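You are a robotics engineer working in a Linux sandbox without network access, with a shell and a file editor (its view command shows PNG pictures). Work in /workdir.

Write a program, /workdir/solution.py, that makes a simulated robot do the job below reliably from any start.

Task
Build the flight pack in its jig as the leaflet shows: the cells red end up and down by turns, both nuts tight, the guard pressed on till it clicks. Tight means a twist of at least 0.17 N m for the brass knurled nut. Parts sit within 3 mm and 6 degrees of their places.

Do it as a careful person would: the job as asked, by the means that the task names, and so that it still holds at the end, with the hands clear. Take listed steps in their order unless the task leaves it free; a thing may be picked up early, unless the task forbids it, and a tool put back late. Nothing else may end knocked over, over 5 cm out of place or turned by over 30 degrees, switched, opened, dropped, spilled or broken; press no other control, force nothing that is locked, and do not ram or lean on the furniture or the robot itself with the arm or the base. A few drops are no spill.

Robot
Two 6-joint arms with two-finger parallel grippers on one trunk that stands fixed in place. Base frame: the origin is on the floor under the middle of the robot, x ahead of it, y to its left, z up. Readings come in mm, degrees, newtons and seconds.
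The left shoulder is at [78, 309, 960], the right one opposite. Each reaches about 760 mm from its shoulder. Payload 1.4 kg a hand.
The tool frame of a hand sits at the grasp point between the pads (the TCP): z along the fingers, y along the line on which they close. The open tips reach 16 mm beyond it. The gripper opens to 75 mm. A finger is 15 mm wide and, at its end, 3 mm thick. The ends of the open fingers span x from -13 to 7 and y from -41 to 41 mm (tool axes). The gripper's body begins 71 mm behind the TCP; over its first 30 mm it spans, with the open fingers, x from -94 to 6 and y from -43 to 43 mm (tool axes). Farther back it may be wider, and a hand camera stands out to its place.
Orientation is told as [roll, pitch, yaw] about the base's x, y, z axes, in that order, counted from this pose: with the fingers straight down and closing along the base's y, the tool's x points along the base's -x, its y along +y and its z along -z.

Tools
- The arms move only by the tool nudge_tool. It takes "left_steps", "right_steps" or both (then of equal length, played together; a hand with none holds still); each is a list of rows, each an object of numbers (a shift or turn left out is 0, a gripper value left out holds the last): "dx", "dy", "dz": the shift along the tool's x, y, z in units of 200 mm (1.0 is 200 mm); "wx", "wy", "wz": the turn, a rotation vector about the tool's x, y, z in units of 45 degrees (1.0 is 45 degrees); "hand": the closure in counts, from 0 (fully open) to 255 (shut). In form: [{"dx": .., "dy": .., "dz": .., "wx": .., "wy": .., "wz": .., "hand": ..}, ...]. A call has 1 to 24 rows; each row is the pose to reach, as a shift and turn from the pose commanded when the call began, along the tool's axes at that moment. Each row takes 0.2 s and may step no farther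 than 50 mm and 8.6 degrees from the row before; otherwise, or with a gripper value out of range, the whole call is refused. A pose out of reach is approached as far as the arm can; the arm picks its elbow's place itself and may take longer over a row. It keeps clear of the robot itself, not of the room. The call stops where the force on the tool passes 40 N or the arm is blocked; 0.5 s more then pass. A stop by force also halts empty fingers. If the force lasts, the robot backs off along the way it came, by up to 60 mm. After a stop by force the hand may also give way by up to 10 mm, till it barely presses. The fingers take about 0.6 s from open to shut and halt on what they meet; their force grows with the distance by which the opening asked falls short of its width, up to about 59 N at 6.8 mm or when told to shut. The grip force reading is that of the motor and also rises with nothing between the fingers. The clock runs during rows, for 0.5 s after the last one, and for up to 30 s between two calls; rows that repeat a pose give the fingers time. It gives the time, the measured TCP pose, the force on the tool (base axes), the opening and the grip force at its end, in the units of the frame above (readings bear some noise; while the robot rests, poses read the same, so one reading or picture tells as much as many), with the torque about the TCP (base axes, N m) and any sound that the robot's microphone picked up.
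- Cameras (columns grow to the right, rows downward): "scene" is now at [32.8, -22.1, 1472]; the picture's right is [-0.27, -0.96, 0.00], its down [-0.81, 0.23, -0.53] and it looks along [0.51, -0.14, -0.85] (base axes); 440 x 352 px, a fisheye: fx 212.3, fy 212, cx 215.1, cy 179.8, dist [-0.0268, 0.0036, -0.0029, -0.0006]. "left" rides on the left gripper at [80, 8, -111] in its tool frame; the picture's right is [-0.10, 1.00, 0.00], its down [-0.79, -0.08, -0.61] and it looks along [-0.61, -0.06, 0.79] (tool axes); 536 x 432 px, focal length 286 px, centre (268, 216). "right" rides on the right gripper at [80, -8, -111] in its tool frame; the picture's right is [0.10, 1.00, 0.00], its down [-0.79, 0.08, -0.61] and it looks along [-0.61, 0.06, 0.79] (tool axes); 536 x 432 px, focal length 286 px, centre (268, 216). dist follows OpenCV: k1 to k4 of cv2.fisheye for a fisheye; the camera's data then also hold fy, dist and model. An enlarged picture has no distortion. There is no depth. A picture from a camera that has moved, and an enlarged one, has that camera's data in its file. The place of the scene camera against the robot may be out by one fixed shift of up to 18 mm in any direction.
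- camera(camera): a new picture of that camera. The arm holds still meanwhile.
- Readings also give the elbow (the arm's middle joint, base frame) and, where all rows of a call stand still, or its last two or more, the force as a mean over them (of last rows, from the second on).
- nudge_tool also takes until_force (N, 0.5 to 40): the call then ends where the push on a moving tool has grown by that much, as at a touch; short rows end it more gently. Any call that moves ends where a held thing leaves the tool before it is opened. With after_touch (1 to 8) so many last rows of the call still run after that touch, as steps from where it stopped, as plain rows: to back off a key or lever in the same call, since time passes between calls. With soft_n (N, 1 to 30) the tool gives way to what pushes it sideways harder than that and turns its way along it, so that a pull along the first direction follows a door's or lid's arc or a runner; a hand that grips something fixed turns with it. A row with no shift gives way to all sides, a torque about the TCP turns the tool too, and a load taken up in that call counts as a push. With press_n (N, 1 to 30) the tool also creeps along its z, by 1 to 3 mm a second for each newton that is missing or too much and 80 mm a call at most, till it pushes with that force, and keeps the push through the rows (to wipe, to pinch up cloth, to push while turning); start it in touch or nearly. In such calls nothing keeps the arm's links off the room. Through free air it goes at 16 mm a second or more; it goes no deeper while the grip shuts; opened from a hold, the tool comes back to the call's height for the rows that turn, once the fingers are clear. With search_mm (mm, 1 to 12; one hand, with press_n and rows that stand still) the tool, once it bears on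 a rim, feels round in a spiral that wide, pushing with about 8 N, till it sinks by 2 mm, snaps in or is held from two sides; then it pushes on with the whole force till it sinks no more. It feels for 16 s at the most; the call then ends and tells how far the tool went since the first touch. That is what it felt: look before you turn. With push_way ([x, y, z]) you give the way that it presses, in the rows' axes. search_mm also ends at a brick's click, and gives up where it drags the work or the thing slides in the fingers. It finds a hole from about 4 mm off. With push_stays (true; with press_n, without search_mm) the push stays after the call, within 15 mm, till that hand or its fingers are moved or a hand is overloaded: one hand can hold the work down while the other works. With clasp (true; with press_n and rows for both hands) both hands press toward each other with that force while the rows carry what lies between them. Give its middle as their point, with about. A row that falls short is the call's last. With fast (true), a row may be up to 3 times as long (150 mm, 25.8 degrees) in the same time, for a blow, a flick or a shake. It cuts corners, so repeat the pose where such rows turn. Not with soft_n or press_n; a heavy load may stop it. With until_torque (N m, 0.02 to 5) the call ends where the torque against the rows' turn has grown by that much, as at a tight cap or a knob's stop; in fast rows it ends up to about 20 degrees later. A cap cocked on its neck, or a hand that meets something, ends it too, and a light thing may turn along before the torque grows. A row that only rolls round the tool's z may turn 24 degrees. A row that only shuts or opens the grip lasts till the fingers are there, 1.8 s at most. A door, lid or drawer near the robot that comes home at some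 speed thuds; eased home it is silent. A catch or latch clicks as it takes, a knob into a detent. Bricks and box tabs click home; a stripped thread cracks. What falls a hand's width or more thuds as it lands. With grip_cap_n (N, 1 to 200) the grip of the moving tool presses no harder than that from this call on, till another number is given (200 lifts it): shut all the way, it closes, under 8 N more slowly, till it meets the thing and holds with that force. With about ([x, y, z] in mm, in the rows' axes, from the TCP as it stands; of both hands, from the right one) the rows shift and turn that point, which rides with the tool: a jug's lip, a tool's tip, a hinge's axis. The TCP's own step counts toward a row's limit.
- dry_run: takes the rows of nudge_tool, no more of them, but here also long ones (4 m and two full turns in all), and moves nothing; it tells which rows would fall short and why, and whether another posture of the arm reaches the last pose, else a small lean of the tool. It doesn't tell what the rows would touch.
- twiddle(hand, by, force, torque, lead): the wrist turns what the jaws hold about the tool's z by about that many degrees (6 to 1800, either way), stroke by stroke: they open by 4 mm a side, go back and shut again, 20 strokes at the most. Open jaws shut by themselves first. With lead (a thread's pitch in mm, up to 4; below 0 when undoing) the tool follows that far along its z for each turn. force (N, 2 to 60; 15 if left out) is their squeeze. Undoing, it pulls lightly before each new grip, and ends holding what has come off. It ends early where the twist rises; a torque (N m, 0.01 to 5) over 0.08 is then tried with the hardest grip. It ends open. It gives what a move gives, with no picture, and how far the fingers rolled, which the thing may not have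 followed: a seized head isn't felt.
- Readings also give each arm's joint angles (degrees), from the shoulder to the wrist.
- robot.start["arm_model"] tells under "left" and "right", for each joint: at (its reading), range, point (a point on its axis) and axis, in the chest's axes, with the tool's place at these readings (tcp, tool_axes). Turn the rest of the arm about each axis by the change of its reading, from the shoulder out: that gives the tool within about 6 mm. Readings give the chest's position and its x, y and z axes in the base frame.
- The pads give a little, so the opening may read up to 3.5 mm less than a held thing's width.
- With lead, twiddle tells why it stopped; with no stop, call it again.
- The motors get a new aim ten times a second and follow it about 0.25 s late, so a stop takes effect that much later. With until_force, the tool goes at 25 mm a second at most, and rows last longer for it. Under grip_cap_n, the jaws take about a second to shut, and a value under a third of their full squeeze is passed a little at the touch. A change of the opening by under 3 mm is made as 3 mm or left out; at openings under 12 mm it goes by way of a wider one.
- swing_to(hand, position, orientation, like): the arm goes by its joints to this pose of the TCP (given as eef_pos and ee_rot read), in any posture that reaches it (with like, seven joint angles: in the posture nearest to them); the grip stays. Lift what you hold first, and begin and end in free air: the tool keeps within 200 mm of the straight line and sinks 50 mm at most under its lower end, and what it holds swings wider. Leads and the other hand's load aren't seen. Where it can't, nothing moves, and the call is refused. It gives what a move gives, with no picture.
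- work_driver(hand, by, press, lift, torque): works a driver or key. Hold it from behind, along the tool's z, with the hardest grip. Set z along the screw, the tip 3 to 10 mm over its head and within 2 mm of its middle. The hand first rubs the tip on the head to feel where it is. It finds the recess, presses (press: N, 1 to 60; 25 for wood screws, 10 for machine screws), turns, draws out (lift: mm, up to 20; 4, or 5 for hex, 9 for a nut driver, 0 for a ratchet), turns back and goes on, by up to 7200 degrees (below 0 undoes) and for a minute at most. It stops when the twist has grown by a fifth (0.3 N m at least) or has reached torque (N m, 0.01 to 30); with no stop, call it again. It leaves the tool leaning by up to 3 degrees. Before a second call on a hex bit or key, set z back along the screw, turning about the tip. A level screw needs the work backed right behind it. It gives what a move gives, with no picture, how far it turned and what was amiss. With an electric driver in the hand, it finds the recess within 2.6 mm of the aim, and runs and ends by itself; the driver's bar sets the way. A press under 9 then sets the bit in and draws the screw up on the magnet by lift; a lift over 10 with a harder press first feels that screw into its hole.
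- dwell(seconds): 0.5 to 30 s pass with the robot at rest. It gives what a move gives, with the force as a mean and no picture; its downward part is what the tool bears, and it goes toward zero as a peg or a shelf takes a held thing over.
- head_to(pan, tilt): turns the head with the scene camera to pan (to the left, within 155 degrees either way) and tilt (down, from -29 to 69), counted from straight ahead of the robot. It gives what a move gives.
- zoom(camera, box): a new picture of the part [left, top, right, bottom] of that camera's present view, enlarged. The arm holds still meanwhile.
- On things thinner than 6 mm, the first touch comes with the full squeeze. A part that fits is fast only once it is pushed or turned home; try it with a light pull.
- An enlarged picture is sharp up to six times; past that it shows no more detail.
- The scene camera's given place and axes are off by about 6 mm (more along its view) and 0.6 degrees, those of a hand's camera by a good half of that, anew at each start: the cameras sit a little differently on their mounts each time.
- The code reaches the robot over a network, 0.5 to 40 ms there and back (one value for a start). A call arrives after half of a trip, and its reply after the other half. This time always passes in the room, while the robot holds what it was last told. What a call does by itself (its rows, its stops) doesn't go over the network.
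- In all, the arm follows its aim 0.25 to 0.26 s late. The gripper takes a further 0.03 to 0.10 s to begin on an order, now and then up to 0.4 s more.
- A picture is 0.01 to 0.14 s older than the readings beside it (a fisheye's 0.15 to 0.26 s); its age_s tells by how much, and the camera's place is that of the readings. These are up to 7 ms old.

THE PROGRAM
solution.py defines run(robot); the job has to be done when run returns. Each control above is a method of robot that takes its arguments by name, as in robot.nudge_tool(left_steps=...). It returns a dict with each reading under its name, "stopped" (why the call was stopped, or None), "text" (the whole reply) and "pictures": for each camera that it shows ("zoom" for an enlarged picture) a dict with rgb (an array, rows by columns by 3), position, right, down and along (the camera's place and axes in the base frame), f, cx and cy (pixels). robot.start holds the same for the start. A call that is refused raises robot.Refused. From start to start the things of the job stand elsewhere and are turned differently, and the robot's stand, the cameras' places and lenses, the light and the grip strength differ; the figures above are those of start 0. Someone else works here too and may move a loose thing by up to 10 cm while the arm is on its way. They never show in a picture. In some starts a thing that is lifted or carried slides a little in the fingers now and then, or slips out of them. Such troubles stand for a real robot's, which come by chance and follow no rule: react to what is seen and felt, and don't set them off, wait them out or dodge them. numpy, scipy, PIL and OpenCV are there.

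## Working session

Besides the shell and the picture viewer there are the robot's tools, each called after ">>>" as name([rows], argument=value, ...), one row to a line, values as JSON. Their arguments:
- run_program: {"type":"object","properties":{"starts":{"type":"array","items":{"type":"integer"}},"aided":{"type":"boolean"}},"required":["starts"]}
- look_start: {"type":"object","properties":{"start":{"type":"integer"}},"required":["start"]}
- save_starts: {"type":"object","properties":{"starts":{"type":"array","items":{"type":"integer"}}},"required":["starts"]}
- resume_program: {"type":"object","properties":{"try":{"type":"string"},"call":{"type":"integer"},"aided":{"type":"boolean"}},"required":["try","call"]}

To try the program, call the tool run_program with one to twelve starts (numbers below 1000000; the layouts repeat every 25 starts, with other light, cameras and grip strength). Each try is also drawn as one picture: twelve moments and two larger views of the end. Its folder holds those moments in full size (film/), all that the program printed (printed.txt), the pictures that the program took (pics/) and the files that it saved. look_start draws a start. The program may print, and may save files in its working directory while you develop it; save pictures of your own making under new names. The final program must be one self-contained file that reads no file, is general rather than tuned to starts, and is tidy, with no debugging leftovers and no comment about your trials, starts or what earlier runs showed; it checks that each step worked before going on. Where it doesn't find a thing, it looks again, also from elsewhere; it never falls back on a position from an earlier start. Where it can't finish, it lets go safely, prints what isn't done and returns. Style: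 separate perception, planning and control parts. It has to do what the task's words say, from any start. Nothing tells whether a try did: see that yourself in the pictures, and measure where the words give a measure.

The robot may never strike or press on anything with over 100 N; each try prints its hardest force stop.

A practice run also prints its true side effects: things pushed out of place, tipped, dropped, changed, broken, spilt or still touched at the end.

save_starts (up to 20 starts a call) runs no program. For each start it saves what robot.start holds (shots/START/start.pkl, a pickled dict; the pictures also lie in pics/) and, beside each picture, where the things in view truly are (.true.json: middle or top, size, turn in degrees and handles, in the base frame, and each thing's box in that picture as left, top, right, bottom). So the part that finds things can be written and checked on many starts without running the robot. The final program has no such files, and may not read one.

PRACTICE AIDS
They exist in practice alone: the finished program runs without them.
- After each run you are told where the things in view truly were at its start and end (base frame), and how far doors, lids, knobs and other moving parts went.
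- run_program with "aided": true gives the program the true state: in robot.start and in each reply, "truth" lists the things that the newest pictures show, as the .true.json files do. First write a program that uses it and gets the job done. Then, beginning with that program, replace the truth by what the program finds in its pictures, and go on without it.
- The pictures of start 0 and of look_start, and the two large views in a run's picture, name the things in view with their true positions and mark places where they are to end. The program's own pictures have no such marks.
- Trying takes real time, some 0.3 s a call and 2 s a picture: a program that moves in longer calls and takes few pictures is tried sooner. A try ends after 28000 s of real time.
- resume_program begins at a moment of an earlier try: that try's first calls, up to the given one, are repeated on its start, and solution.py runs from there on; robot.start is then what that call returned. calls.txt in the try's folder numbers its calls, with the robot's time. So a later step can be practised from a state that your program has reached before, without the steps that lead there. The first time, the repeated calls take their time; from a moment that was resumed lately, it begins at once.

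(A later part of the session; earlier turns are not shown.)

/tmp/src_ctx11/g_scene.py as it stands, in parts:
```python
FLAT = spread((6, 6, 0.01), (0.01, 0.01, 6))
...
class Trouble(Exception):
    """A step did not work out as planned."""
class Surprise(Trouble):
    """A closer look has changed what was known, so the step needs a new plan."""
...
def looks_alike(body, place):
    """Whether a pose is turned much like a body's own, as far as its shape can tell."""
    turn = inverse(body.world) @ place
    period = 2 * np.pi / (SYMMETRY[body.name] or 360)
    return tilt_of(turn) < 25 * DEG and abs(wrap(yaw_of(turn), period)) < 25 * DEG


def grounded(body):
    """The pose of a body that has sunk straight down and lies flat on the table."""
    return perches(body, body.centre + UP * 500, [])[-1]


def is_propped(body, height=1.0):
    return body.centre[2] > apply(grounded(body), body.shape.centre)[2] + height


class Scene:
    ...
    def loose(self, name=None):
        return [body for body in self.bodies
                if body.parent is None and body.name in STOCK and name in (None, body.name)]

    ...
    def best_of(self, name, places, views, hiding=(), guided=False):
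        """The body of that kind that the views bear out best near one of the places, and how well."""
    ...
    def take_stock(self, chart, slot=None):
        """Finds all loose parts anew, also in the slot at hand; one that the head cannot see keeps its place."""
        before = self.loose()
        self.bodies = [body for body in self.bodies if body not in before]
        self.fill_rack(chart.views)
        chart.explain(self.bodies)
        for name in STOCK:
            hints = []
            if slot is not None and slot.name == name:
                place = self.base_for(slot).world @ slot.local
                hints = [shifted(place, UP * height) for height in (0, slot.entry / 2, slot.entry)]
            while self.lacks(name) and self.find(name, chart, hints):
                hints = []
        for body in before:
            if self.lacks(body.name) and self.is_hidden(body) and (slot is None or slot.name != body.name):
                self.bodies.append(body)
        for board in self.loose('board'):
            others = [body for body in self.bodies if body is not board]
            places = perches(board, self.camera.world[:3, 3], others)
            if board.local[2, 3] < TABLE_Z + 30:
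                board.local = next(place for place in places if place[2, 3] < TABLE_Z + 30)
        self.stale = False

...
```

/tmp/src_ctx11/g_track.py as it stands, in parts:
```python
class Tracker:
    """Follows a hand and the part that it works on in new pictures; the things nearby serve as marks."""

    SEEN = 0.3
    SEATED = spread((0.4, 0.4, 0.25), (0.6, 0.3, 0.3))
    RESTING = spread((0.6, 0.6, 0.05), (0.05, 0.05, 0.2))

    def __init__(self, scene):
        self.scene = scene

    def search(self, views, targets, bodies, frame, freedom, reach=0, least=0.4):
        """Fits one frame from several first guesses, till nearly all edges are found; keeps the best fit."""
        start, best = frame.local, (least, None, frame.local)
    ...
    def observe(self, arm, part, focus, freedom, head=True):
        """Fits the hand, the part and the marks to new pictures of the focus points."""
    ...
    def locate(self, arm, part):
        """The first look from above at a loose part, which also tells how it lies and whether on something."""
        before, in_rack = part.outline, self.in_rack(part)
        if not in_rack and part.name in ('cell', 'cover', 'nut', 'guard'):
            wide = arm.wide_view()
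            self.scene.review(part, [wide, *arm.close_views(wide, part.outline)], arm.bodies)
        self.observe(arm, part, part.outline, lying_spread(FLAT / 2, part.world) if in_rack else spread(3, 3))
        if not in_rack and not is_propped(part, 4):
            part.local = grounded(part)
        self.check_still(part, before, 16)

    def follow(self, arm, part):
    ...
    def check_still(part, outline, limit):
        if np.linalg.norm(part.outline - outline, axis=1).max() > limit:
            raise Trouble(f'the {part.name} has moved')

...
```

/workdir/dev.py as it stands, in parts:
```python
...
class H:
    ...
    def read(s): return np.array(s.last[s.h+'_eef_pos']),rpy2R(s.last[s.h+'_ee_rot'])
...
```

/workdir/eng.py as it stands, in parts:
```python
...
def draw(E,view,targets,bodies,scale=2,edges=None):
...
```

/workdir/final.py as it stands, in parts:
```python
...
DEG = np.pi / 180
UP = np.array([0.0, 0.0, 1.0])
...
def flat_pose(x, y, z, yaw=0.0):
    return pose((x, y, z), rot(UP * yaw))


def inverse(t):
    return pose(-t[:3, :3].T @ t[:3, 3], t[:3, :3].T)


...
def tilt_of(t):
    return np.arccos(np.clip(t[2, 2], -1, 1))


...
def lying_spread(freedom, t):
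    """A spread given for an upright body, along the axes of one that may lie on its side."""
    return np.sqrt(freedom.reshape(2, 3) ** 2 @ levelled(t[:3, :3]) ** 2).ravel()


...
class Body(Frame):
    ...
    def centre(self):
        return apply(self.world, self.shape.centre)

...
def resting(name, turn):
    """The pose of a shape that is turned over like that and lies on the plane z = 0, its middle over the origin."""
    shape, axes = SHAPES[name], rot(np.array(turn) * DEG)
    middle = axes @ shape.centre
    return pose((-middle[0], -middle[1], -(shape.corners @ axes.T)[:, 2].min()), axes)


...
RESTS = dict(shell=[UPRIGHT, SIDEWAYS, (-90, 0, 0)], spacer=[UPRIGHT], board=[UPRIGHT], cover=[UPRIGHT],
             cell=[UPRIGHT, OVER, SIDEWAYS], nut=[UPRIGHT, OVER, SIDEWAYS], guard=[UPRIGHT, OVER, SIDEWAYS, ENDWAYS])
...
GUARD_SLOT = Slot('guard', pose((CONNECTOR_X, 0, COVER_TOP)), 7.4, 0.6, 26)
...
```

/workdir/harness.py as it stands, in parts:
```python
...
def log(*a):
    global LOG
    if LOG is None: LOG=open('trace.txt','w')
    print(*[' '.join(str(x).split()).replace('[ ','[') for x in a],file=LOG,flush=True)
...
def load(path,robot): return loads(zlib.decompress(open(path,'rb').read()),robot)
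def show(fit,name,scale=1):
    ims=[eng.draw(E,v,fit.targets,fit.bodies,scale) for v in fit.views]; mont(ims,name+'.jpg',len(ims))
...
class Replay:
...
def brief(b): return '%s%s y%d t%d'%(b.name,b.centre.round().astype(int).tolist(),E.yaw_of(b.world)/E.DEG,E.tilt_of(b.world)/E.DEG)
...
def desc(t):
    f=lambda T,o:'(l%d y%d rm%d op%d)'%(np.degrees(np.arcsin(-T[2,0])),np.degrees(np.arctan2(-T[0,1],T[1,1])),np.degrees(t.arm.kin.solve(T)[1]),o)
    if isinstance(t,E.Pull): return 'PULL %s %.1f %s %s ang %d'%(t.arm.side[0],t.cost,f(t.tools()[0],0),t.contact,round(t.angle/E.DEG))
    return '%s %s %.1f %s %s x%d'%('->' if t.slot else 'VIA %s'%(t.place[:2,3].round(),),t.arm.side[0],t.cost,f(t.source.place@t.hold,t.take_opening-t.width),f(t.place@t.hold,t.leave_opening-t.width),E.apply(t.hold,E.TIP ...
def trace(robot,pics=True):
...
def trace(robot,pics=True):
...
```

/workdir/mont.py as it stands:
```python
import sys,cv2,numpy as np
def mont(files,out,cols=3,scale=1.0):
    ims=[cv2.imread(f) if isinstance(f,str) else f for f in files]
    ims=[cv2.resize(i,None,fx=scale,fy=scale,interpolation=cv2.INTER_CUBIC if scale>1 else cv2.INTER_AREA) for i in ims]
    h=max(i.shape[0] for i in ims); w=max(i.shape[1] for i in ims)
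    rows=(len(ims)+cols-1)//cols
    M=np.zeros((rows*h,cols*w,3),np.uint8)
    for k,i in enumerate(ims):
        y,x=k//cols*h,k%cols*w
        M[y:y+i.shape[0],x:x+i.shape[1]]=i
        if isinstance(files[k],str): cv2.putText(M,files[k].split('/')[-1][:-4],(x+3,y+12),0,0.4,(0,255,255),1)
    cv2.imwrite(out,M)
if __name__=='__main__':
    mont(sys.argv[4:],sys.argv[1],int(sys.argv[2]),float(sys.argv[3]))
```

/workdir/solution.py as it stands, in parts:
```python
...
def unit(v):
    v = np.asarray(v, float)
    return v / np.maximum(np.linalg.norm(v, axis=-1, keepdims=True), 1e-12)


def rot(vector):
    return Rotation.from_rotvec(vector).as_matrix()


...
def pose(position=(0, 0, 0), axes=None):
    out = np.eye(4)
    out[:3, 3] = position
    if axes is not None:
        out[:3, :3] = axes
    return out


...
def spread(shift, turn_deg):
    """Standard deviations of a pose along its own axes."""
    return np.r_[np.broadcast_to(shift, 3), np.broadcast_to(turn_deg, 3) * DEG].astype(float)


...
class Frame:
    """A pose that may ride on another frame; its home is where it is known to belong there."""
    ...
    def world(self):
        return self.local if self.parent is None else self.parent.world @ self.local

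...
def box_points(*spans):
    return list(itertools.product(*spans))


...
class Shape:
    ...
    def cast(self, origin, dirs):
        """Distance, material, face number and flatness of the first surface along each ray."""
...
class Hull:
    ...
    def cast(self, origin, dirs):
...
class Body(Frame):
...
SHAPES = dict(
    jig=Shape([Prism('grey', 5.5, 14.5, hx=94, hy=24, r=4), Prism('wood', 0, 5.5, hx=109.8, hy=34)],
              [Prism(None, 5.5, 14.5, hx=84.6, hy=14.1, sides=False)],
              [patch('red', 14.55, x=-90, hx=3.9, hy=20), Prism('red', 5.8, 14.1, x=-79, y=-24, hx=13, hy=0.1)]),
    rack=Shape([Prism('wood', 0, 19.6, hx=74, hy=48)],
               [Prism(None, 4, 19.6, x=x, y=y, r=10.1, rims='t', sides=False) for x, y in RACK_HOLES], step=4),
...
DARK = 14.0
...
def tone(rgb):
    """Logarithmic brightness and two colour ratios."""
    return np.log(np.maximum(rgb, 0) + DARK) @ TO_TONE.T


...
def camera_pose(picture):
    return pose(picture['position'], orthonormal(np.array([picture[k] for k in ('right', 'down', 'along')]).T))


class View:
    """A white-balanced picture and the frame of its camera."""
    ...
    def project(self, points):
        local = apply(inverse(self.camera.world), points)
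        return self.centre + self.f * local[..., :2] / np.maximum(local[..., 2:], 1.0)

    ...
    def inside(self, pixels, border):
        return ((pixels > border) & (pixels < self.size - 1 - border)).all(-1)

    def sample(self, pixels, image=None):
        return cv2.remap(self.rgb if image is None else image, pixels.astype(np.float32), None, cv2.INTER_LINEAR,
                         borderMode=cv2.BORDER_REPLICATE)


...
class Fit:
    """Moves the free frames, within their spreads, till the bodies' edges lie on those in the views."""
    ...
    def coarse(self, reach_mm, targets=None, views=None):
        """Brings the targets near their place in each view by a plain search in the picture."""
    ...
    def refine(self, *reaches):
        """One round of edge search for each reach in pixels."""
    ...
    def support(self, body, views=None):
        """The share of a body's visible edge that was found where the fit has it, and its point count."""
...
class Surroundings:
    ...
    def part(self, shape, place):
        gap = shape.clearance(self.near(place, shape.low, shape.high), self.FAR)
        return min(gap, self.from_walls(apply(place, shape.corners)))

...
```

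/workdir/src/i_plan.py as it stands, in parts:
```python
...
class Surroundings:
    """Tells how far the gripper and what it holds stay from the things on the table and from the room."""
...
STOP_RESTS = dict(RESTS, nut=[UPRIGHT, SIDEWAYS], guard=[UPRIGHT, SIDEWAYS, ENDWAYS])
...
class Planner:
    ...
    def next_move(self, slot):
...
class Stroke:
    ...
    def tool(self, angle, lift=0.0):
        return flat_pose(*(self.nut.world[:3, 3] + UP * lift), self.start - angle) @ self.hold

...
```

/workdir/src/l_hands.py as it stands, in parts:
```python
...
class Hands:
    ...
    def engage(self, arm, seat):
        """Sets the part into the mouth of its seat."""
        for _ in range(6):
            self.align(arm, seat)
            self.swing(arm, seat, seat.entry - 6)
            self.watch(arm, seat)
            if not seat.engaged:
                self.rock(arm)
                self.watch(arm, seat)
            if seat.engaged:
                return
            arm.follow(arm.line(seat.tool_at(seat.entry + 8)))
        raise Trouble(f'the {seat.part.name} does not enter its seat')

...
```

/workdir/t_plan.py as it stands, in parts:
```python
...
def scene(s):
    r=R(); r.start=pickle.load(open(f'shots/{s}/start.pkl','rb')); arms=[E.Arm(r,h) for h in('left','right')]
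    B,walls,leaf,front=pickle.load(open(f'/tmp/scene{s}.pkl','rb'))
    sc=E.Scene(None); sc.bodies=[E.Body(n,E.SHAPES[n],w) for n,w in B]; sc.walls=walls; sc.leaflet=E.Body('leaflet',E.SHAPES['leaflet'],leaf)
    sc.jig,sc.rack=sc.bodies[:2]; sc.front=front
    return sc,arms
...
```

```bash
cd /workdir; cat eng.py; ls src; P=runs/055_start98/pics; ls $P | grep png | awk -F_ '$1>=2535' | sort -n | tr '\n' ' '; echo; ls $P | grep -E "left.png|right.png" | awk -F_ '$1>=1660 && $1<2535' | sort -n | awk -F_ '{if($1-p>4) printf "%s ",$0; p=$1}'; ls runs/*/revi*.pkl | wc -l;  grep -h "^review.*guard" runs/04[0-5]*/trace.txt runs/054*/trace.txt | head -50
```

```text
import types,glob,sys,numpy as np,cv2
np.set_printoptions(precision=2,suppress=True,linewidth=200)
def load(files=None):
    E=types.ModuleType('E'); sys.modules['E']=E
    for f in sorted(glob.glob('/workdir/src/*.py')):
        if files is None or f.split('/')[-1][0] in files: exec(compile(open(f).read(),f,'exec'),E.__dict__)
    return E
def draw(E,view,targets,bodies,scale=2,edges=None):
    im=cv2.resize(np.ascontiguousarray(view.raw[:,:,::-1]),None,fx=scale,fy=scale,interpolation=cv2.INTER_CUBIC)
    e=E.Edges(view,targets,bodies)
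    if len(e):
        e.search(3); o,t=e.choose(np.zeros(len(e)),1.5)
        for p,tt,w in zip(e.pixels,t,e.weight):
            c=((p+0.5)*scale-0.5)*16
            cv2.circle(im,(int(c[0]),int(c[1])),int(16*(1.2 if w>0.3 else 0.6)),(0,255,0) if tt>0.16 else (255,0,255),-1,cv2.LINE_AA,4)
    return im
a_base.py
b_shapes.py
c_colours.py
d_parts.py
e_fit.py
f_find.py
g_scene.py
g_track.py
h_kin.py
i_plan.py
k_arm.py
l_hands.py
m_job.py
2535_zoom.png 2536_zoom.png 2538_right.png 2539_zoom.png 2540_zoom.png 2542_right.png 2543_zoom.png 2544_zoom.png 2546_right.png 2547_zoom.png 2548_zoom.png 2550_right.png 2551_zoom.png 2552_zoom.png 2554_right.png 2555_zoom.png 2556_zoom.png 2558_right.png 2559_zoom.png 2560_zoom.png 2562_right.png 2563_zoom.png 2564_zoom.png 2566_right.png 2567_zoom.png 2568_zoom.png 2570_right.png 2571_zoom.png 2572_zoom.png 2574_right.png 2575_zoom.png 2576_zoom.png 2578_right.png 2579_zoom.png 2580_zoom.png 2582_right.png 2583_zoom.png 2584_zoom.png 2586_right.png 2587_zoom.png 2588_zoom.png 2590_right.png 2591_zoom.png 2592_zoom.png 2594_right.png 2595_zoom.png 2596_zoom.png 2600_right.png 2601_zoom.png 2602_zoom.png 2605_right.png 2606_zoom.png 2607_zoom.png 2610_right.png 2611_zoom.png 2612_zoom.png 2615_right.png 2616_zoom.png 2617_zoom.png 2620_right.png 2621_zoom.png 2622_zoom.png 2625_right.png 2626_zoom.png 2627_zoom.png 2633_right.png 2634_zoom.png 2635_right.png 2637_zoom.png 2638_zoom.png 2641_zoom.png 2642_zoom.png 2643_zoom.png 2644_zoom.png 2645_zoom.png 2646_zoom.png 2647_zoom.png 2648_zoom.png 2649_zoom.png 2650_zoom.png 2651_zoom.png 2652_zoom.png 2653_zoom.png 2654_zoom.png 2655_zoom.png 2656_zoom.png 2659_left.png 2660_zoom.png 2661_left.png 2666_right.png 2667_zoom.png 2668_right.png 2672_zoom.png 2673_zoom.png 2674_zoom.png 2675_zoom.png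 2676_zoom.png 2677_zoom.png 2678_zoom.png 2679_zoom.png 2680_zoom.png 2681_zoom.png 2682_zoom.png 2683_zoom.png 2684_zoom.png 2685_zoom.png 2686_zoom.png 2687_zoom.png 2688_zoom.png 2689_zoom.png 2690_zoom.png 2691_zoom.png 2692_zoom.png 2693_zoom.png 2694_zoom.png 2695_zoom.png 2696_zoom.png 2697_zoom.png 2698_zoom.png 2699_zoom.png 2700_zoom.png 2701_zoom.png 2702_zoom.png 2703_zoom.png 2706_left.png 2707_zoom.png 2708_left.png 2713_right.png 2714_zoom.png 2715_right.png 2719_zoom.png 2720_zoom.png 2721_zoom.png 2722_zoom.png 2723_zoom.png 2724_zoom.png 2725_zoom.png 2726_zoom.png 2727_zoom.png 
1662_left.png 1712_left.png 1717_left.png 1722_left.png 1732_left.png 1749_left.png 1756_right.png 1770_right.png 1847_right.png 1969_right.png 1986_right.png 2004_right.png 2011_right.png 2155_right.png 2160_right.png 2172_right.png 2189_right.png 2196_right.png 2208_right.png 2305_right.png 2375_right.png 2381_right.png 2393_right.png 2410_right.png 2429_right.png 2446_right.png 65
review 1296 guard[450, 282, 747] y96 t0 ['0.45 t0', '0.40 t89'] T[446, 288, 747] y-82 t0
review 1529 guard[546, 315, 747] y86 t0 ['0.80 t0', '0.55 t90'] T[550, 305, 747] y-94 t0
review 1557 guard[405, 50, 747] y11 t0 ['0.73 t0', '0.52 t90'] T[407, 42, 747] y-168 t0
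review 1566 guard[405, 50, 747] y11 t0 ['0.66 t0', '0.44 t179'] T[407, 42, 747] y-168 t0
review 1191 guard[532, 463, 747] y50 t0 ['0.46 t0', '0.34 t179'] T[528, 452, 747] y47 t0
review 1234 guard[522, 446, 747] y131 t0 ['0.49 t0', '0.35 t179'] T[528, 459, 747] y144 t0
review 1186 guard[384, 226, 747] y104 t0 ['0.71 t0', '0.50 t179'] T[388, 232, 747] y102 t0
review 1006 guard[442, 460, 747] y58 t0 ['0.55 t0', '0.36 t179'] T[449, 457, 747] y-123 t0
review 1292 guard[438, 340, 747] y17 t0 ['0.40 t0', '0.29 t179'] T[437, 338, 747] y14 t0
review 946 guard[388, 341, 747] y-12 t0 ['0.50 t0', '0.39 t179'] T[375, 336, 747] y-14 t0
review 1039 guard[449, 292, 747] y98 t0 ['0.43 t0', '0.38 t89'] T[446, 288, 747] y-82 t0
review 1274 guard[403, 229, 747] y37 t0 ['0.26 t0', '0.21 t89'] T[408, 227, 747] y-143 t0
review 1021 guard[409, 453, 747] y65 t0 ['0.69 t0', '0.52 t179'] T[409, 451, 747] y-115 t0
review 1146 guard[408, 314, 747] y71 t0 ['0.57 t0', '0.48 t90'] T[407, 302, 747] y74 t0
review 1153 guard[402, 395, 747] y63 t0 ['0.49 t0', '0.37 t179'] T[406, 386, 747] y64 t0
review 1365 guard[473, 387, 747] y58 t0 ['0.51 t0', '0.40 t0'] T[475, 373, 747] y-122 t0
review 1279 guard[472, 370, 747] y72 t0 ['0.52 t0', '0.41 t179'] T[467, 378, 747] y76 t0
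review 1339 guard[450, 304, 747] y64 t0 ['0.54 t0', '0.49 t0'] T[452, 295, 747] y-116 t0
review 1358 guard[544, 304, 747] y86 t0 ['0.53 t0', '0.49 t0'] T[550, 305, 747] y-94 t0
review 1026 guard[391, 233, 747] y68 t0 ['0.54 t0', '0.69 t89'] T[381, 226, 747] y-110 t0
review 1180 guard[418, 235, 747] y36 t0 ['0.54 t0', '0.41 t179'] T[408, 227, 747] y-143 t0
review 1235 guard[465, 383, 747] y72 t0 ['-', '-'] T[402, 413, 747] y72 t0
review 1252 guard[400, 417, 747] y69 t0 ['0.60 t0', '0.43 t179'] T[402, 413, 747] y72 t0
```

```bash
cd /workdir; P=runs/055_start98/pics; python3 mont.py /tmp/m1.png 5 0.56 $P/1713_zoom.png $P/1733_zoom.png $P/1750_zoom.png $P/1757_zoom.png $P/1758_zoom.png $P/1772_zoom.png $P/1849_zoom.png $P/1970_zoom.png $P/1987_zoom.png $P/2005_zoom.png $P/2190_zoom.png $P/2209_zoom.png $P/2411_zoom.png $P/2430_zoom.png $P/2447_zoom.png $P/2596_zoom.png $P/2602_zoom.png $P/2622_zoom.png $P/2634_zoom.png $P/2637_zoom.png 2>&1 | tail -3; sed -n 2590,2651p runs/055_start98/calls.txt | awk '{printf "%s:%s:%s ", $1,$2,substr($4,1,1)}'; sed -n 1430,1483p solution.py
```

```text
         ~~~~~~~~~~^^^^^^^^^^^^^^^^^^^^^^^^^^^^^^^^^^^^^^^^^^^^^^^^^^^^^^^^^^^^^^^^^^^^^^^^^^^^^^^^^^^^^^^
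cv2.error: OpenCV(4.12.0) /io/opencv/modules/imgproc/src/resize.cpp:4208: error: (-215:Assertion failed) !ssize.empty() in function 'resize'

2590:3067.3:c 2591:3067.3:z 2592:3068.1:c 2593:3070.7:d 2594:3076.0:n 2595:3078.9:n 2596:3078.9:z 2597:3079.1:z 2598:3079.1:z 2599:3079.1:z 2600:3079.5:z 2601:3079.6:z 2602:3079.6:z 2603:3080.4:z 2604:3083.2:z 2605:3083.4:z 2606:3083.4:z 2607:3083.4:z 2608:3083.8:z 2609:3083.9:z 2610:3083.9:z 2611:3084.7:z 2612:3087.6:z 2613:3087.8:z 2614:3087.8:z 2615:3087.8:z 2616:3088.2:z 2617:3088.3:z 2618:3088.3:z 2619:3089.2:z 2620:3092.0:z 2621:3092.2:z 2622:3092.2:z 2623:3092.2:z 2624:3092.6:z 2625:3092.7:z 2626:3092.7:z 2627:3093.6:z 2628:3101.3:n 2629:3103.6:n 2630:3103.6:c 2631:3103.6:z 2632:3104.3:c 2633:3110.3:n 2634:3112.6:n 2635:3118.0:n 2636:3120.7:n 2637:3120.7:c 2638:3120.7:z 2639:3121.5:c 2640:3124.0:d 2641:3129.4:n 2642:3132.1:n 2643:3132.1:z 2644:3132.3:z 2645:3132.3:z 2646:3132.3:z 2647:3132.7:z 2648:3132.7:z 2649:3132.8:z 2650:3133.6:z 2651:3136.4:z class Surroundings:
    """Tells how far the gripper and what it holds stay from the things on the table and from the room."""

    FAR, WRIST_RADIUS = 40.0, 58.0
    FINGERS = FINGER_HULLS[1]
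    FINGER_CORNERS = np.vstack([hull.corners for hull in FINGERS])
    PALM_CORNERS = np.vstack([hull.corners for hull in PALM_HULLS])

    def __init__(self, scene, without=()):
        bodies = [body for body in [*scene.bodies, scene.leaflet] if body not in without]
        self.points = np.vstack([body.skin for body in bodies]).T.astype(np.float32, order='C')
        self.walls = np.array([-inverse(wall)[0] for wall in scene.walls])

    def near(self, frame, low, high):
        """The points near a box, in its frame."""
        back = inverse(frame).astype(np.float32)
        local = back[:3, :3] @ self.points + back[:3, 3:]
        return local[:, ((local > low[:, None] - self.FAR) & (local < high[:, None] + self.FAR)).all(0)].T

    def from_walls(self, points):
        return (points @ self.walls[:, :3].T + self.walls[:, 3]).min()

    def wrist(self, arm, q):
        """How far the wrist stays from the walls in one or many postures."""
        spots = arm.kin.outermost(q) + arm.errors.base_shift
        return (spots @ self.walls[:, :3].T + self.walls[:, 3]).min(-1) - self.WRIST_RADIUS

    def from_hulls(self, hulls, points):
        return min((hull.planes[:, :3] @ points.T + hull.planes[:, 3:]).max(0).min(initial=self.FAR) for hull in hulls)

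    def gripper(self, tool, opening, extra=np.zeros((0, 3))):
        """Extra points count as things too; the bulky parts behind the fingers are given a wider berth."""
        local = np.vstack([self.near(tool, np.array([-100, -66, -200]), np.array([100, 66, 16])),
                           apply(inverse(tool), extra)])
        folded = np.c_[local[:, 0], np.abs(local[:, 1]) - opening / 2, local[:, 2]]
        fingers = self.FINGER_CORNERS + (0, opening / 2, 0)
        bulk = apply(tool, np.vstack([self.PALM_CORNERS, fingers[16:], fingers[16:] * (1, -1, 1)]))
        tips = apply(tool, np.vstack([fingers[:8], fingers[:8] * (1, -1, 1)]))
        bulk_gap = min(self.from_hulls(PALM_HULLS, local), bulk[:, 2].min() - TABLE_Z, self.from_walls(bulk))
        return min(self.from_hulls(self.FINGERS, folded), self.from_walls(tips), bulk_gap - 4)

    def part(self, shape, place):
        gap = shape.clearance(self.near(place, shape.low, shape.high), self.FAR)
        return min(gap, self.from_walls(apply(place, shape.corners)))

    def travel(self, tool, opening, held):
        """Clearance in free flight, where the table counts as well."""
        gap = min(self.gripper(tool, opening), lowest_corner(tool, TIP_CORNERS) - TABLE_Z)
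        if held is not None:
            place = tool @ held.local
            gap = min(gap, self.part(held.shape, place), apply(place, held.shape.corners)[:, 2].min() - TABLE_Z)
        return gap
```

View /tmp/m1.png

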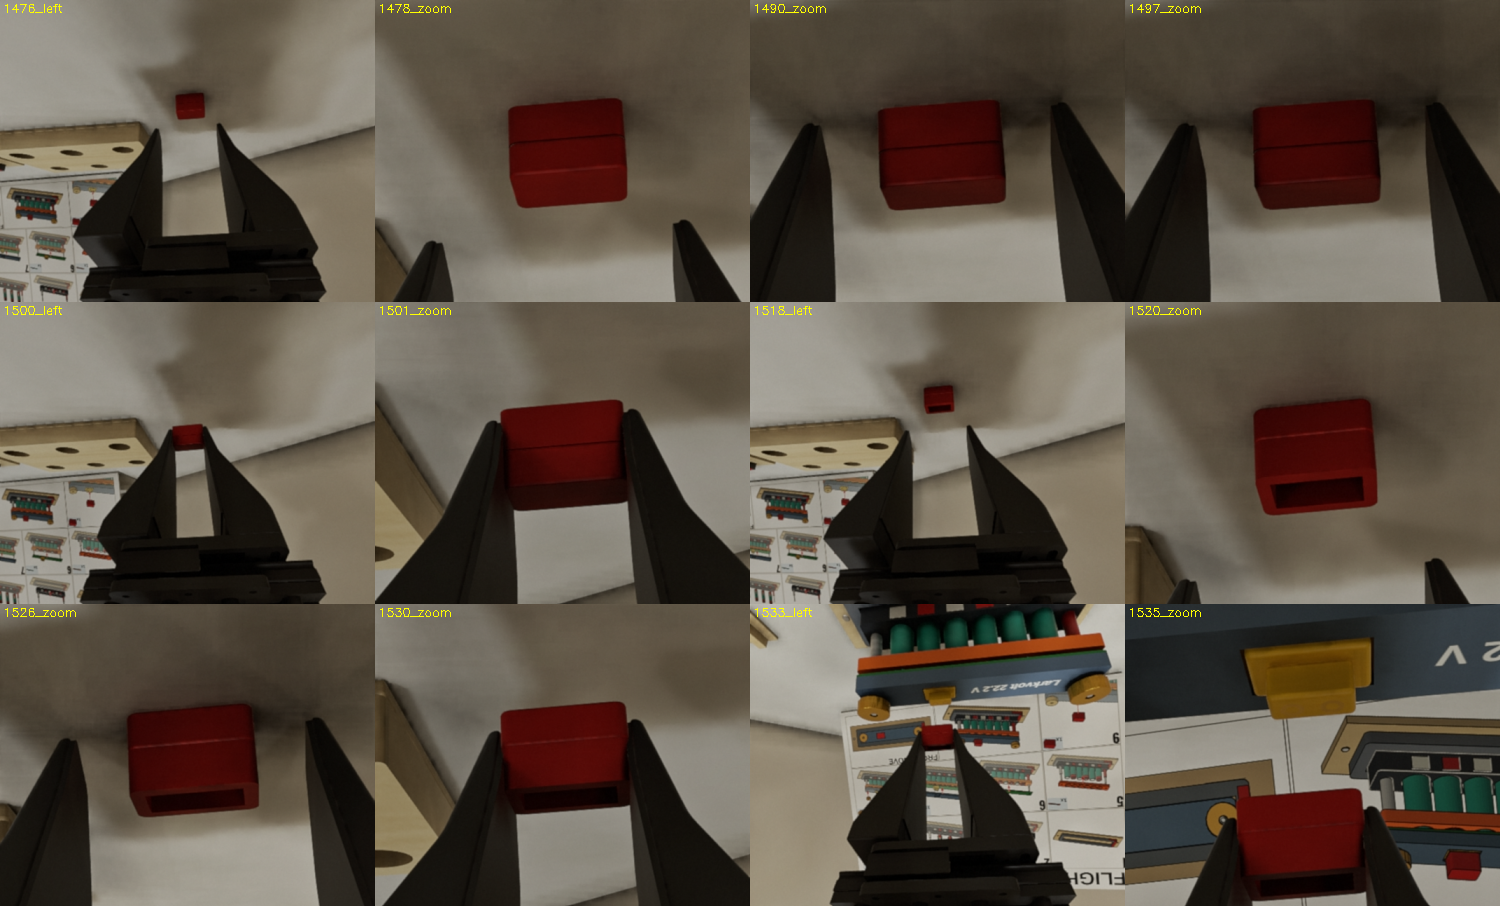

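```bash
cd /workdir; cat > /tmp/sel.py <<'E'
import sys,glob,json
sys.path.insert(0,'/workdir')
from mont import mont
d=sys.argv[1]; out=[]
fs=sorted(glob.glob(d+'/pics/*_zoom.png'),key=lambda f:int(f.split('/')[-1].split('_')[0]))
for n in map(int,sys.argv[2:]):
    head=n<0; n=abs(n)
    out.append(next(f for f in fs if int(f.split('/')[-1].split('_')[0])>=n and (json.load(open(f[:-3]+'json'))['position'][2]>1400)==head))
mont(out,'/tmp/m1.png',5,0.56)
E
python3 /tmp/sel.py runs/055_start98 1712 1732 1749 1756 1770 1847 1969 1986 2004 2189 2208 2410 2429 2446 2594 2600 2620 2633 2635 -2646
```

```text
(no output)
```

View /tmp/m1.png

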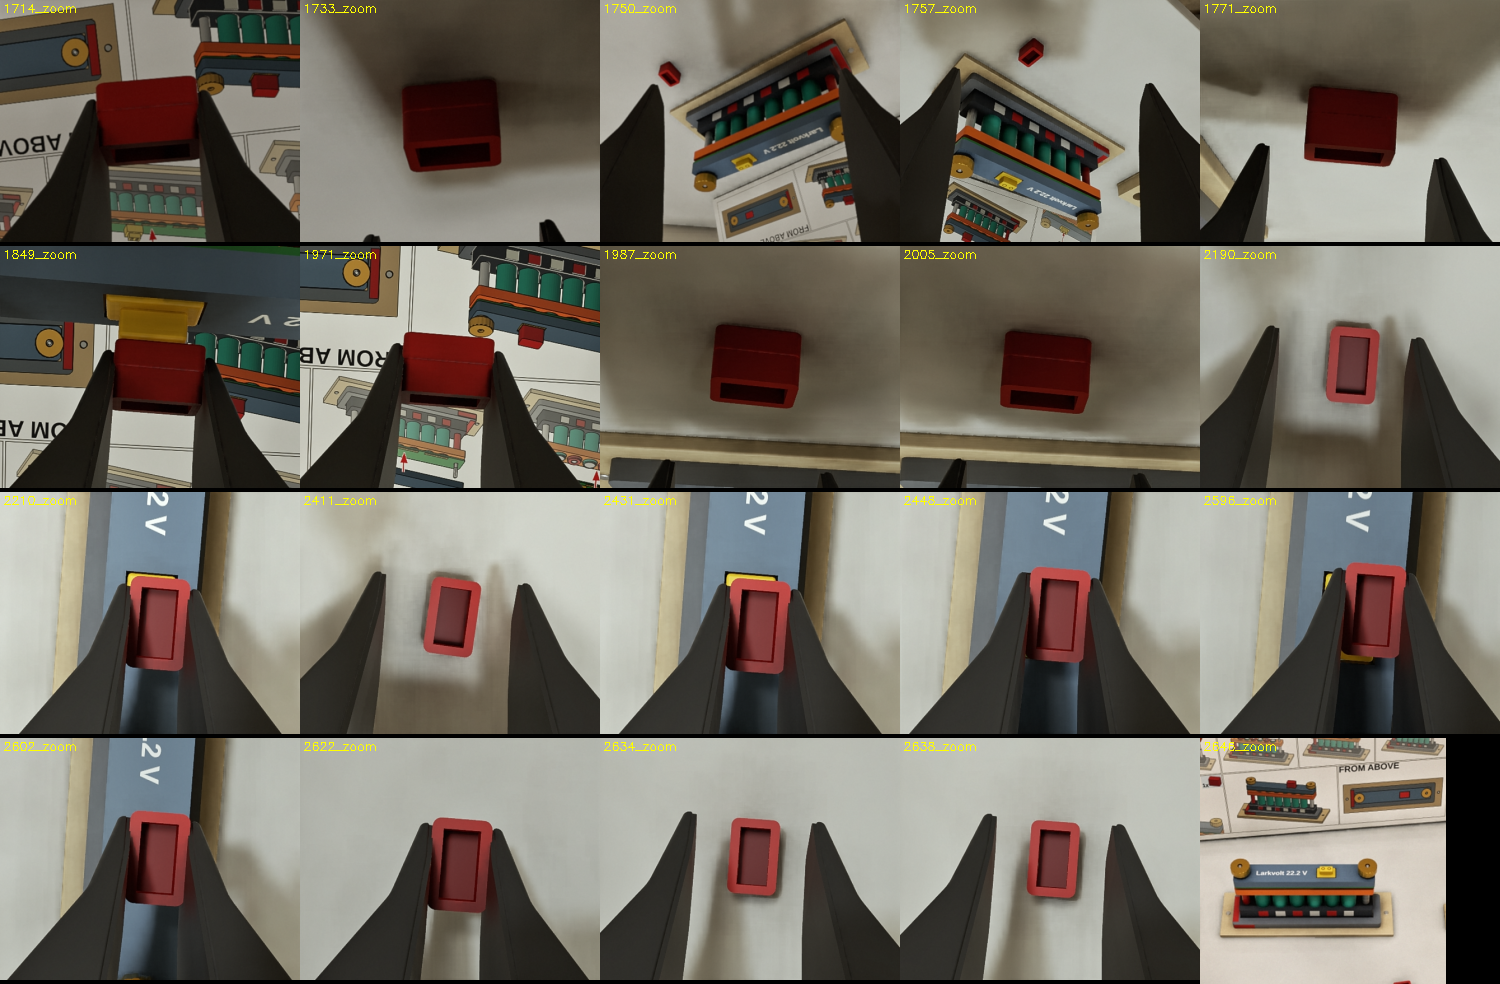

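```bash
cd /workdir; cp -r src /tmp/src_ctx12; cp solution.py final_keep3.py
python3 - <<'E'
p='src/g_scene.py'; s=open(p).read()
s=s.replace('''def grounded(body):''','''def rolled(body, quarters):
    """The pose of a body that is turned about its x by so many quarter turns, while its middle stays."""
    axes = body.world[:3, :3] @ rot((quarters * np.pi / 2, 0, 0))
    return pose(body.centre - axes @ body.shape.centre, axes)


def hollowness(guard, quarters, view, bodies):
    """How much darker than its rim the middle of one of the guard's long faces is; NaN where it does not show."""
    axes, eye = rolled(guard, quarters)[:3, :3], view.camera.world[:3, 3]
    half = np.abs(axes.T @ guard.world[:3, :3]) @ (guard.shape.high - guard.shape.centre)
    x, y = np.linspace(-6, 6, 7), np.linspace(-2.5, 2.5, 5)
    strips = [box_points(x, y), *(box_points(x, [side * (half[1] - 1)]) for side in (-1, 1)),
              *(box_points([side * (half[0] - 1)], y) for side in (-1, 1))]
    light = []
    for strip in strips:
        points = guard.centre + np.c_[strip, np.full(len(strip), -half[2])] @ axes.T
        rays, pixels = unit(points - eye), view.project(points)
        shows = view.inside(pixels, 0) & (rays @ axes[:, 2] > 0.2)
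        shows &= cast([body for body in bodies if body is not guard], eye, rays)[0] > np.linalg.norm(points - eye, axis=1)
        red = view.sample(pixels[None])[0, shows, 0]
        light.append(np.log(np.median(red) + DARK) if shows.mean() > 0.5 else np.nan)
    rims = np.sort(light[1:])
    return rims[1] - light[0] if np.isfinite(rims[2]) else np.nan


def grounded(body):''')
open(p,'w').write(s)
E
cat > /tmp/t_mouth.py <<'E'
import sys,glob,json,pickle,zlib; sys.path.insert(0,'/workdir')
from harness import *
from multiprocessing import Pool
np.set_printoptions(precision=2,floatmode='fixed')
def view(f):
    c=json.load(open(f[:-3]+'json')); c['rgb']=cv2.imread(f)[:,:,::-1]
    return E.View(c,E.Frame(E.camera_pose(c)))
def one(f):
    v=view(f); t=E.tone(v.rgb); m=((t[...,1]>0.75)&(t[...,2]>-1.0)&(v.rgb[...,1]<v.rgb[...,2]*1.5+6)).astype(np.uint8)
    n,l,st,ce=cv2.connectedComponentsWithStats(m)
    if n<2: return None
    k=1+st[1:,4].argmax(); eye=v.camera.world[:3,3]
    if st[k,4]<2500 or st[k,4]>30000 or eye[2]>1200: return None
    ray=v.rays(ce[k]); dist=v.f*np.sqrt(330/st[k,4]); c=eye+ray*dist
    best=(0,None)
    for yaw in range(0,180,30):
        ax=E.rot(E.UP*yaw*E.DEG); g=E.Body('guard',E.SHAPES['guard'],E.pose(c-ax@E.SHAPES['guard'].centre,ax))
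        z=E.TABLE_Z; E.TABLE_Z=600.
        fit=E.Fit([v],[g],[g],{g:E.spread(10,(3,3,12))}).coarse(6).refine(24,16,10,6,3,2); s,n=fit.support(g)
        h=np.array([E.hollowness(g,q,v,[g]) for q in range(4)]); im=eng.draw(E,v,[g],[g],1); E.TABLE_Z=z
        if s>best[0]: best=(s,h,im)
    return (f,*best) if best[1] is not None else None
if __name__=='__main__':
    P='runs/055_start98/pics/%d_zoom.png'
    fs=[P%n for n in(1475,1478,1483,1490,1497,1517,1520,1523,1526,1733,1771,1987,2005,2190,2411,2634,2638)]
    with Pool(8) as p: R=[r for r in p.map(one,fs) if r]
    for f,s,h,im in R: print(f[-13:],'%.2f'%s,h)
    mont([r[3] for r in R],'/tmp/m1.png',6,0.48)
    for f in sorted(glob.glob('runs/*/revi*.pkl')):
        try: sc,part,views,hiding=load(f,Replay([]))
        except Exception as e: continue
        if part.name!='guard': continue
        part.shape=E.SHAPES['guard']; sc.bodies.remove(part); q,b=sc.best_of('guard',[part.world],views,hiding)
        if b: print(f,'%.2f'%q,np.array([E.hollowness(b,k,views[-1],sc.bodies+list(hiding)) for k in range(4)]))
E
nproc; time python3 /tmp/t_mouth.py; grep -n "def close_views" -A22 src/k_arm.py
```

```text
2
1475_zoom.png 0.92 [  nan -0.12 -0.02   nan]
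1478_zoom.png 0.93 [  nan -0.07 -0.02   nan]
1483_zoom.png 0.89 [  nan -0.14 -0.04   nan]
1490_zoom.png 0.89 [  nan -0.31 -0.05   nan]
1497_zoom.png 0.89 [  nan -0.24 -0.04   nan]
1517_zoom.png 0.83 [  nan -0.03  0.82   nan]
1520_zoom.png 0.81 [  nan -0.01  0.83   nan]
1523_zoom.png 0.90 [  nan -0.10  0.53   nan]
1526_zoom.png 0.92 [  nan -0.19  0.71   nan]
1733_zoom.png 0.78 [  nan -0.26  1.19   nan]
1771_zoom.png 0.86 [  nan   nan  0.82 -0.15]
1987_zoom.png 0.78 [  nan -0.13  1.12   nan]
2005_zoom.png 0.78 [  nan -0.06  1.10   nan]
2190_zoom.png 0.49 [ nan  nan 0.00  nan]
2411_zoom.png 0.88 [ nan  nan 0.64  nan]
2634_zoom.png 0.80 [ nan  nan 0.85  nan]
2638_zoom.png 0.80 [ nan  nan 0.85  nan]
runs/042_start1/revi1296.pkl 0.45 [  nan -0.06  0.05   nan]
runs/042_start13/revi1529.pkl 0.80 [  nan -0.08 -0.10   nan]
runs/042_start13/revi1557.pkl 0.73 [  nan -0.13  0.03   nan]
runs/042_start13/revi1566.pkl 0.66 [  nan   nan -0.02 -0.11]
runs/043_start34/revi1191.pkl 0.46 [  nan   nan -0.06   nan]
runs/043_start36/revi1234.pkl 0.49 [  nan  0.06 -0.02   nan]
runs/043_start37/revi1186.pkl 0.71 [  nan -0.08 -0.01   nan]
runs/044_start33/revi1006.pkl 0.55 [  nan  0.01 -0.06   nan]
runs/044_start40/revi1292.pkl 0.40 [  nan -0.02 -0.06   nan]
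runs/044_start41/revi0946.pkl 0.50 [  nan   nan -0.01   nan]
runs/045_start26/revi1039.pkl 0.43 [  nan -0.12 -0.07   nan]
runs/045_start27/revi1274.pkl 0.26 [  nan -0.06  0.05   nan]
runs/045_start29/revi1021.pkl 0.69 [  nan   nan -0.03   nan]
runs/045_start31/revi1146.pkl 0.57 [  nan -0.15 -0.06   nan]
runs/045_start35/revi1153.pkl 0.49 [  nan -0.16 -0.03   nan]
runs/045_start39/revi1365.pkl 0.51 [  nan -0.04 -0.05   nan]
runs/045_start44/revi1279.pkl 0.52 [  nan -0.08 -0.03   nan]
runs/045_start68/revi1339.pkl 0.54 [  nan -0.12 -0.02   nan]
runs/054_start38/revi1358.pkl 0.53 [  nan -0.12 -0.01   nan]
runs/054_start47/revi1026.pkl 0.54 [  nan   nan -0.03   nan]
runs/054_start52/revi1180.pkl 0.54 [  nan -0.05 -0.01   nan]
runs/054_start69/revi1252.pkl 0.60 [  nan -0.13 -0.04   nan]
261:    def close_views(self, wide, points):
262-        """An enlarged picture of these points, or none where it would add little to the wide one."""
263-        box = zoom_box(wide.project(points), wide.size, wide.size[0] / 4)
264-        if box[2] - box[0] > 0.7 * wide.size[0]:
265-            return []
266-        return [View(self.robot.zoom(camera=self.side, box=box)['pictures']['zoom'], self.camera)]
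267-
268-    def tool_spread(self):
269-        """How well the tool's pose is known, along its own axes."""
270-        axes = block_diag(*[self.read[:3, :3]] * 2)
271-        return np.sqrt(np.diag(axes.T @ self.errors.predict(self.q)[1] @ axes))
272-
273-    def forget(self):
274-        self.errors = ArmErrors(self.kin)
275-
276-    def learn(self, covariance):
277-        """Takes the tool frame's present pose as measured."""
278-        axes = block_diag(*[self.tool.local[:3, :3]] * 2)
279-        noise = axes @ covariance @ axes.T + np.diag(spread(0.15, 0.06) ** 2)
280-        self.errors.add(self.q, displacement(self.read, self.tool.local), noise)
281-
282-
real	0m8.331s
user	0m9.644s
sys	0m0.600s
```

View /tmp/m1.png

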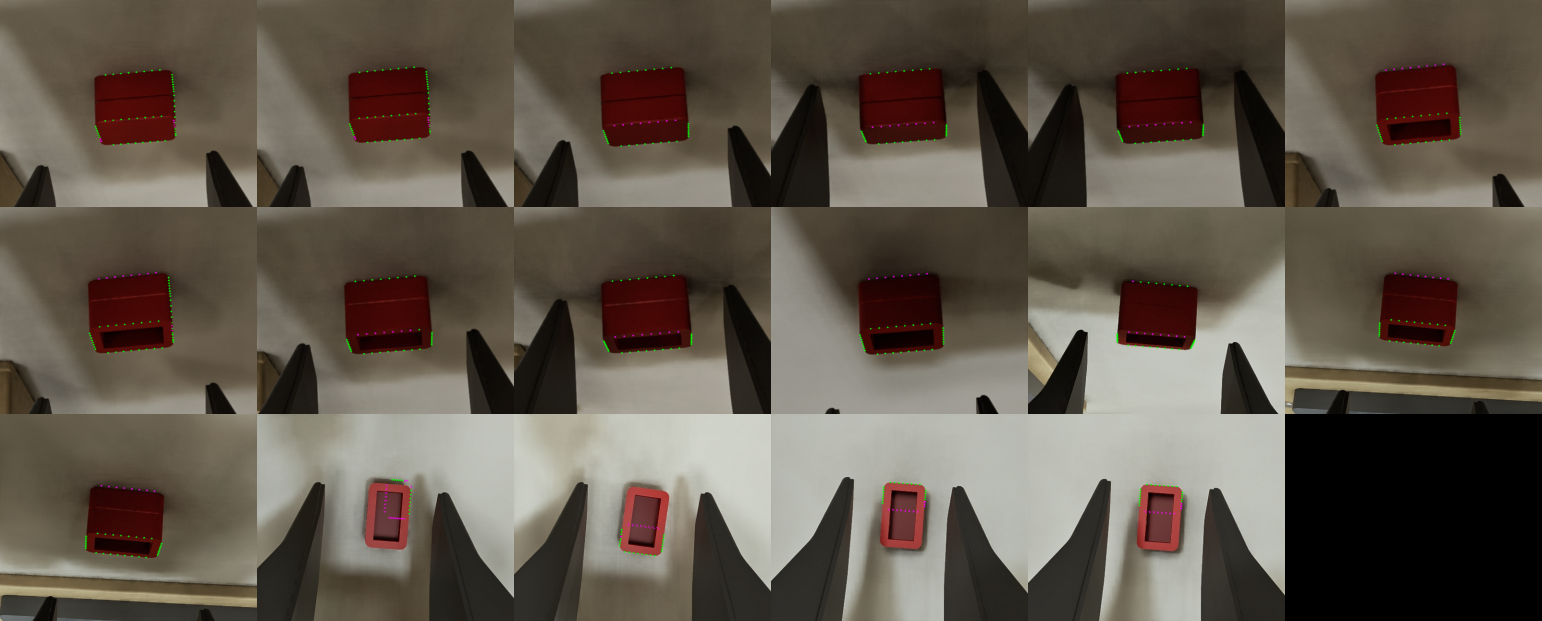

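```bash
cd /workdir; grep -l "guard does not enter" runs/*/printed.txt; python3 - <<'E'
p='src/g_scene.py'; s=open(p).read()
s=s.replace('''        shows = view.inside(pixels, 0) & (rays @ axes[:, 2] > 0.2)
        shows &= cast([body for body in bodies if body is not guard], eye, rays)[0] > np.linalg.norm(points - eye, axis=1)
''','''        clear = cast([body for body in bodies if body is not guard], eye, rays)[0] > ((points - eye) * rays).sum(1)
        shows = clear & view.inside(pixels, 0) & (rays @ axes[:, 2] > 0.2)
''')
s=s.replace('''def hollowness(guard''','''def rolled_toward(body, way, choices=range(4)):
    """Of some quarter turns of a body about its x, the pose whose z points most nearly that way."""
    return max((rolled(body, quarters) for quarters in choices), key=lambda place: place[:3, 2] @ way)


def hollowness(guard''')
s=s.replace('''    turn = inverse(body.world) @ place
    period =''','''    turn = inverse(body.world) @ place
    if body.name == 'guard':
        return abs(turn[0, 0]) > np.cos(25 * DEG)
    period =''')
s=s.replace('''"""Whether a pose is turned much like a body's own, as far as its shape can tell."""''','''"""Whether a pose is turned much like a body's own, as far as its outline can tell."""''')
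s=s.replace('''        for board in self.loose('board'):
''','''        for guard in self.loose('guard'):  # its mouth cannot be made out from afar
            guard.local = rolled_toward(guard, next((old.world[:3, 2] for old in before if old.name == 'guard'), UP))
        for board in self.loose('board'):
''')
open(p,'w').write(s)

p='src/g_track.py'; s=open(p).read()
s=s.replace('''    SEEN = 0.3
''','''    SEEN, HOLLOW = 0.3, 0.25
''')
s=s.replace('''        self.observe(arm, part, part.outline, lying_spread(FLAT / 2, part.world) if in_rack else spread(3, 3))
        if not in_rack and not is_propped(part, 4):
            part.local = grounded(part)
        self.check_still(part, before, 16)
''','''        fit = self.observe(arm, part, part.outline, lying_spread(FLAT / 2, part.world) if in_rack else spread(3, 3))
        if part.name == 'guard':
            self.find_mouth(arm, part, fit.views)
        if not in_rack and not is_propped(part, 4):
            part.local = grounded(part)
        self.check_still(part, before, 16)

    def find_mouth(self, arm, guard, views):
        """Takes the face that looks hollow for the guard's mouth, or a hidden one if the supposed mouth is closed."""
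        view = [view for view in views if view.camera is arm.camera][-1]
        depths = np.array([hollowness(guard, k, view, self.scene.bodies + arm.bodies) for k in range(4)])
        if (depths[1:] > np.fmax(depths[0], self.HOLLOW)).any():
            guard.local = rolled(guard, np.nanargmax(depths))
        elif depths[0] < self.HOLLOW / 2:
            guard.local = rolled_toward(guard, UP, np.flatnonzero(np.isnan(depths)))
        else:
            return
        raise Surprise('the guard lies another way round than it seemed')

    @staticmethod
    def rule_out_mouth(arm):
        """The underside of the held guard has proved closed, so its mouth is on the side away from the camera."""
        guard = arm.held
        place = rolled_toward(guard, arm.camera.world[:3, 3] - guard.centre, (1, 3))
        guard.local = inverse(arm.tool.world) @ place
''')
open(p,'w').write(s)

p='src/l_hands.py'; s=open(p).read()
s=s.replace('''        raise Trouble(f'the {seat.part.name} does not enter its seat')''','''        if seat.slot is GUARD_SLOT:
            self.tracker.rule_out_mouth(arm)
        raise Trouble(f'the {seat.part.name} does not enter its seat')''')
open(p,'w').write(s)
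E
diff -r /tmp/src_ctx12 src | grep -c '^[<>]'
cat > /tmp/t_flip.py <<'E'
import sys,glob; sys.path.insert(0,'/workdir')
from harness import *
def ck(run):
    n=[l.split()[-1] for l in open(run+'/trace.txt') if l.startswith('== fill guard')][0]
    return '%s/ck_%04d.pkl'%(run,int(n))
if len(sys.argv)>1 and sys.argv[1]=='over': E.STOP_RESTS['guard']=E.RESTS['guard']
rnd=np.random.default_rng(3)
for run in ('runs/054_start38','runs/054_start52'):
    for k in range(9):
        J=load(ck(run),Replay([])); g=J.scene.loose('guard')[0]; jig=J.scene.jig.centre
        if k==0: print(run,jig)
        rest=[E.OVER,E.SIDEWAYS,E.ENDWAYS][k%3]
        while 1:
            xy=jig[:2]+rnd.uniform((-150,-150),(-60,400)) if k<6 else g.centre[:2]
            g.local=E.flat_pose(*xy,E.TABLE_Z,rnd.uniform(0,6.28))@E.resting('guard',rest)
            if E.Surroundings(J.scene,[g]).part(g.shape,g.world)>12: break
        out=[brief(g)]; t=time.time()
        for step in range(7):
            try: p=J.planner.next_move(E.GUARD_SLOT)
            except E.Trouble as e: out.append(str(e)); break
            out.append(desc(p)+' t%d'%(E.tilt_of(p.place)/E.DEG))
            if p.slot: break
            g.local=p.place
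        print(' | '.join(out),'%.0fs'%(time.time()-t),flush=True)
E
time python3 /tmp/t_flip.py
```

```text
runs/055_start98/printed.txt
63
runs/054_start38 [555.2 -36.2 747.3]
guard[413, -56, 747] y-71 t180 | no way to move the guard 1s
guard[458, -134, 747] y155 t89 | no way to move the guard 1s
guard[448, -98, 750] y-95 t89 | -> r 8.7 (l50 y84 rm41 op18) (l-39 y-89 rm14 op18) x0 t0 0s
guard[415, 29, 747] y-174 t179 | no way to move the guard 1s
guard[444, 137, 747] y-94 t89 | no way to move the guard 1s
guard[491, -30, 750] y-126 t89 | -> r 8.7 (l49 y53 rm42 op18) (l-39 y-89 rm14 op18) x0 t0 0s
guard[544, 304, 747] y-109 t180 | no way to move the guard 1s
guard[544, 304, 747] y105 t89 | no way to move the guard 1s
guard[544, 304, 750] y0 t89 | VIA [425.0  79.0] l 11.8 (l15 y0 rm23 op18) (l15 y-120 rm29 op18) x0 t89 | -> r 8.7 (l50 y59 rm42 op18) (l-39 y-89 rm14 op18) x0 t0 1s
runs/054_start52 [571.4  42.8 747.6]
guard[509, 57, 747] y112 t180 | no way to move the guard 0s
guard[491, -90, 747] y-105 t89 | no way to move the guard 0s
guard[455, -57, 750] y-122 t89 | -> r 10.7 (l50 y57 rm48 op18) (l-39 y-90 rm4 op18) x0 t0 1s
guard[505, 7, 747] y-133 t180 | no way to move the guard 0s
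guard[448, 301, 747] y-100 t89 | no way to move the guard 0s
guard[441, 349, 750] y-123 t89 | VIA [443.0 225.0] l 12.0 (l0 y56 rm33 op18) (l0 y-87 rm35 op18) x0 t89 | -> l 9.0 (l-34 y92 rm37 op18) (l55 y-90 rm10 op18) x0 t0 1s
guard[418, 235, 747] y-114 t180 | no way to move the guard 0s
guard[418, 235, 747] y-64 t89 | no way to move the guard 0s
guard[418, 235, 750] y154 t89 | VIA [443.0 225.0] l 12.0 (l0 y-25 rm34 op18) (l0 y-87 rm35 op18) x0 t89 | -> l 9.0 (l-34 y92 rm37 op18) (l55 y-90 rm10 op18) x0 t0 1s
real	0m11.265s
user	0m11.333s
sys	0m0.088s
```

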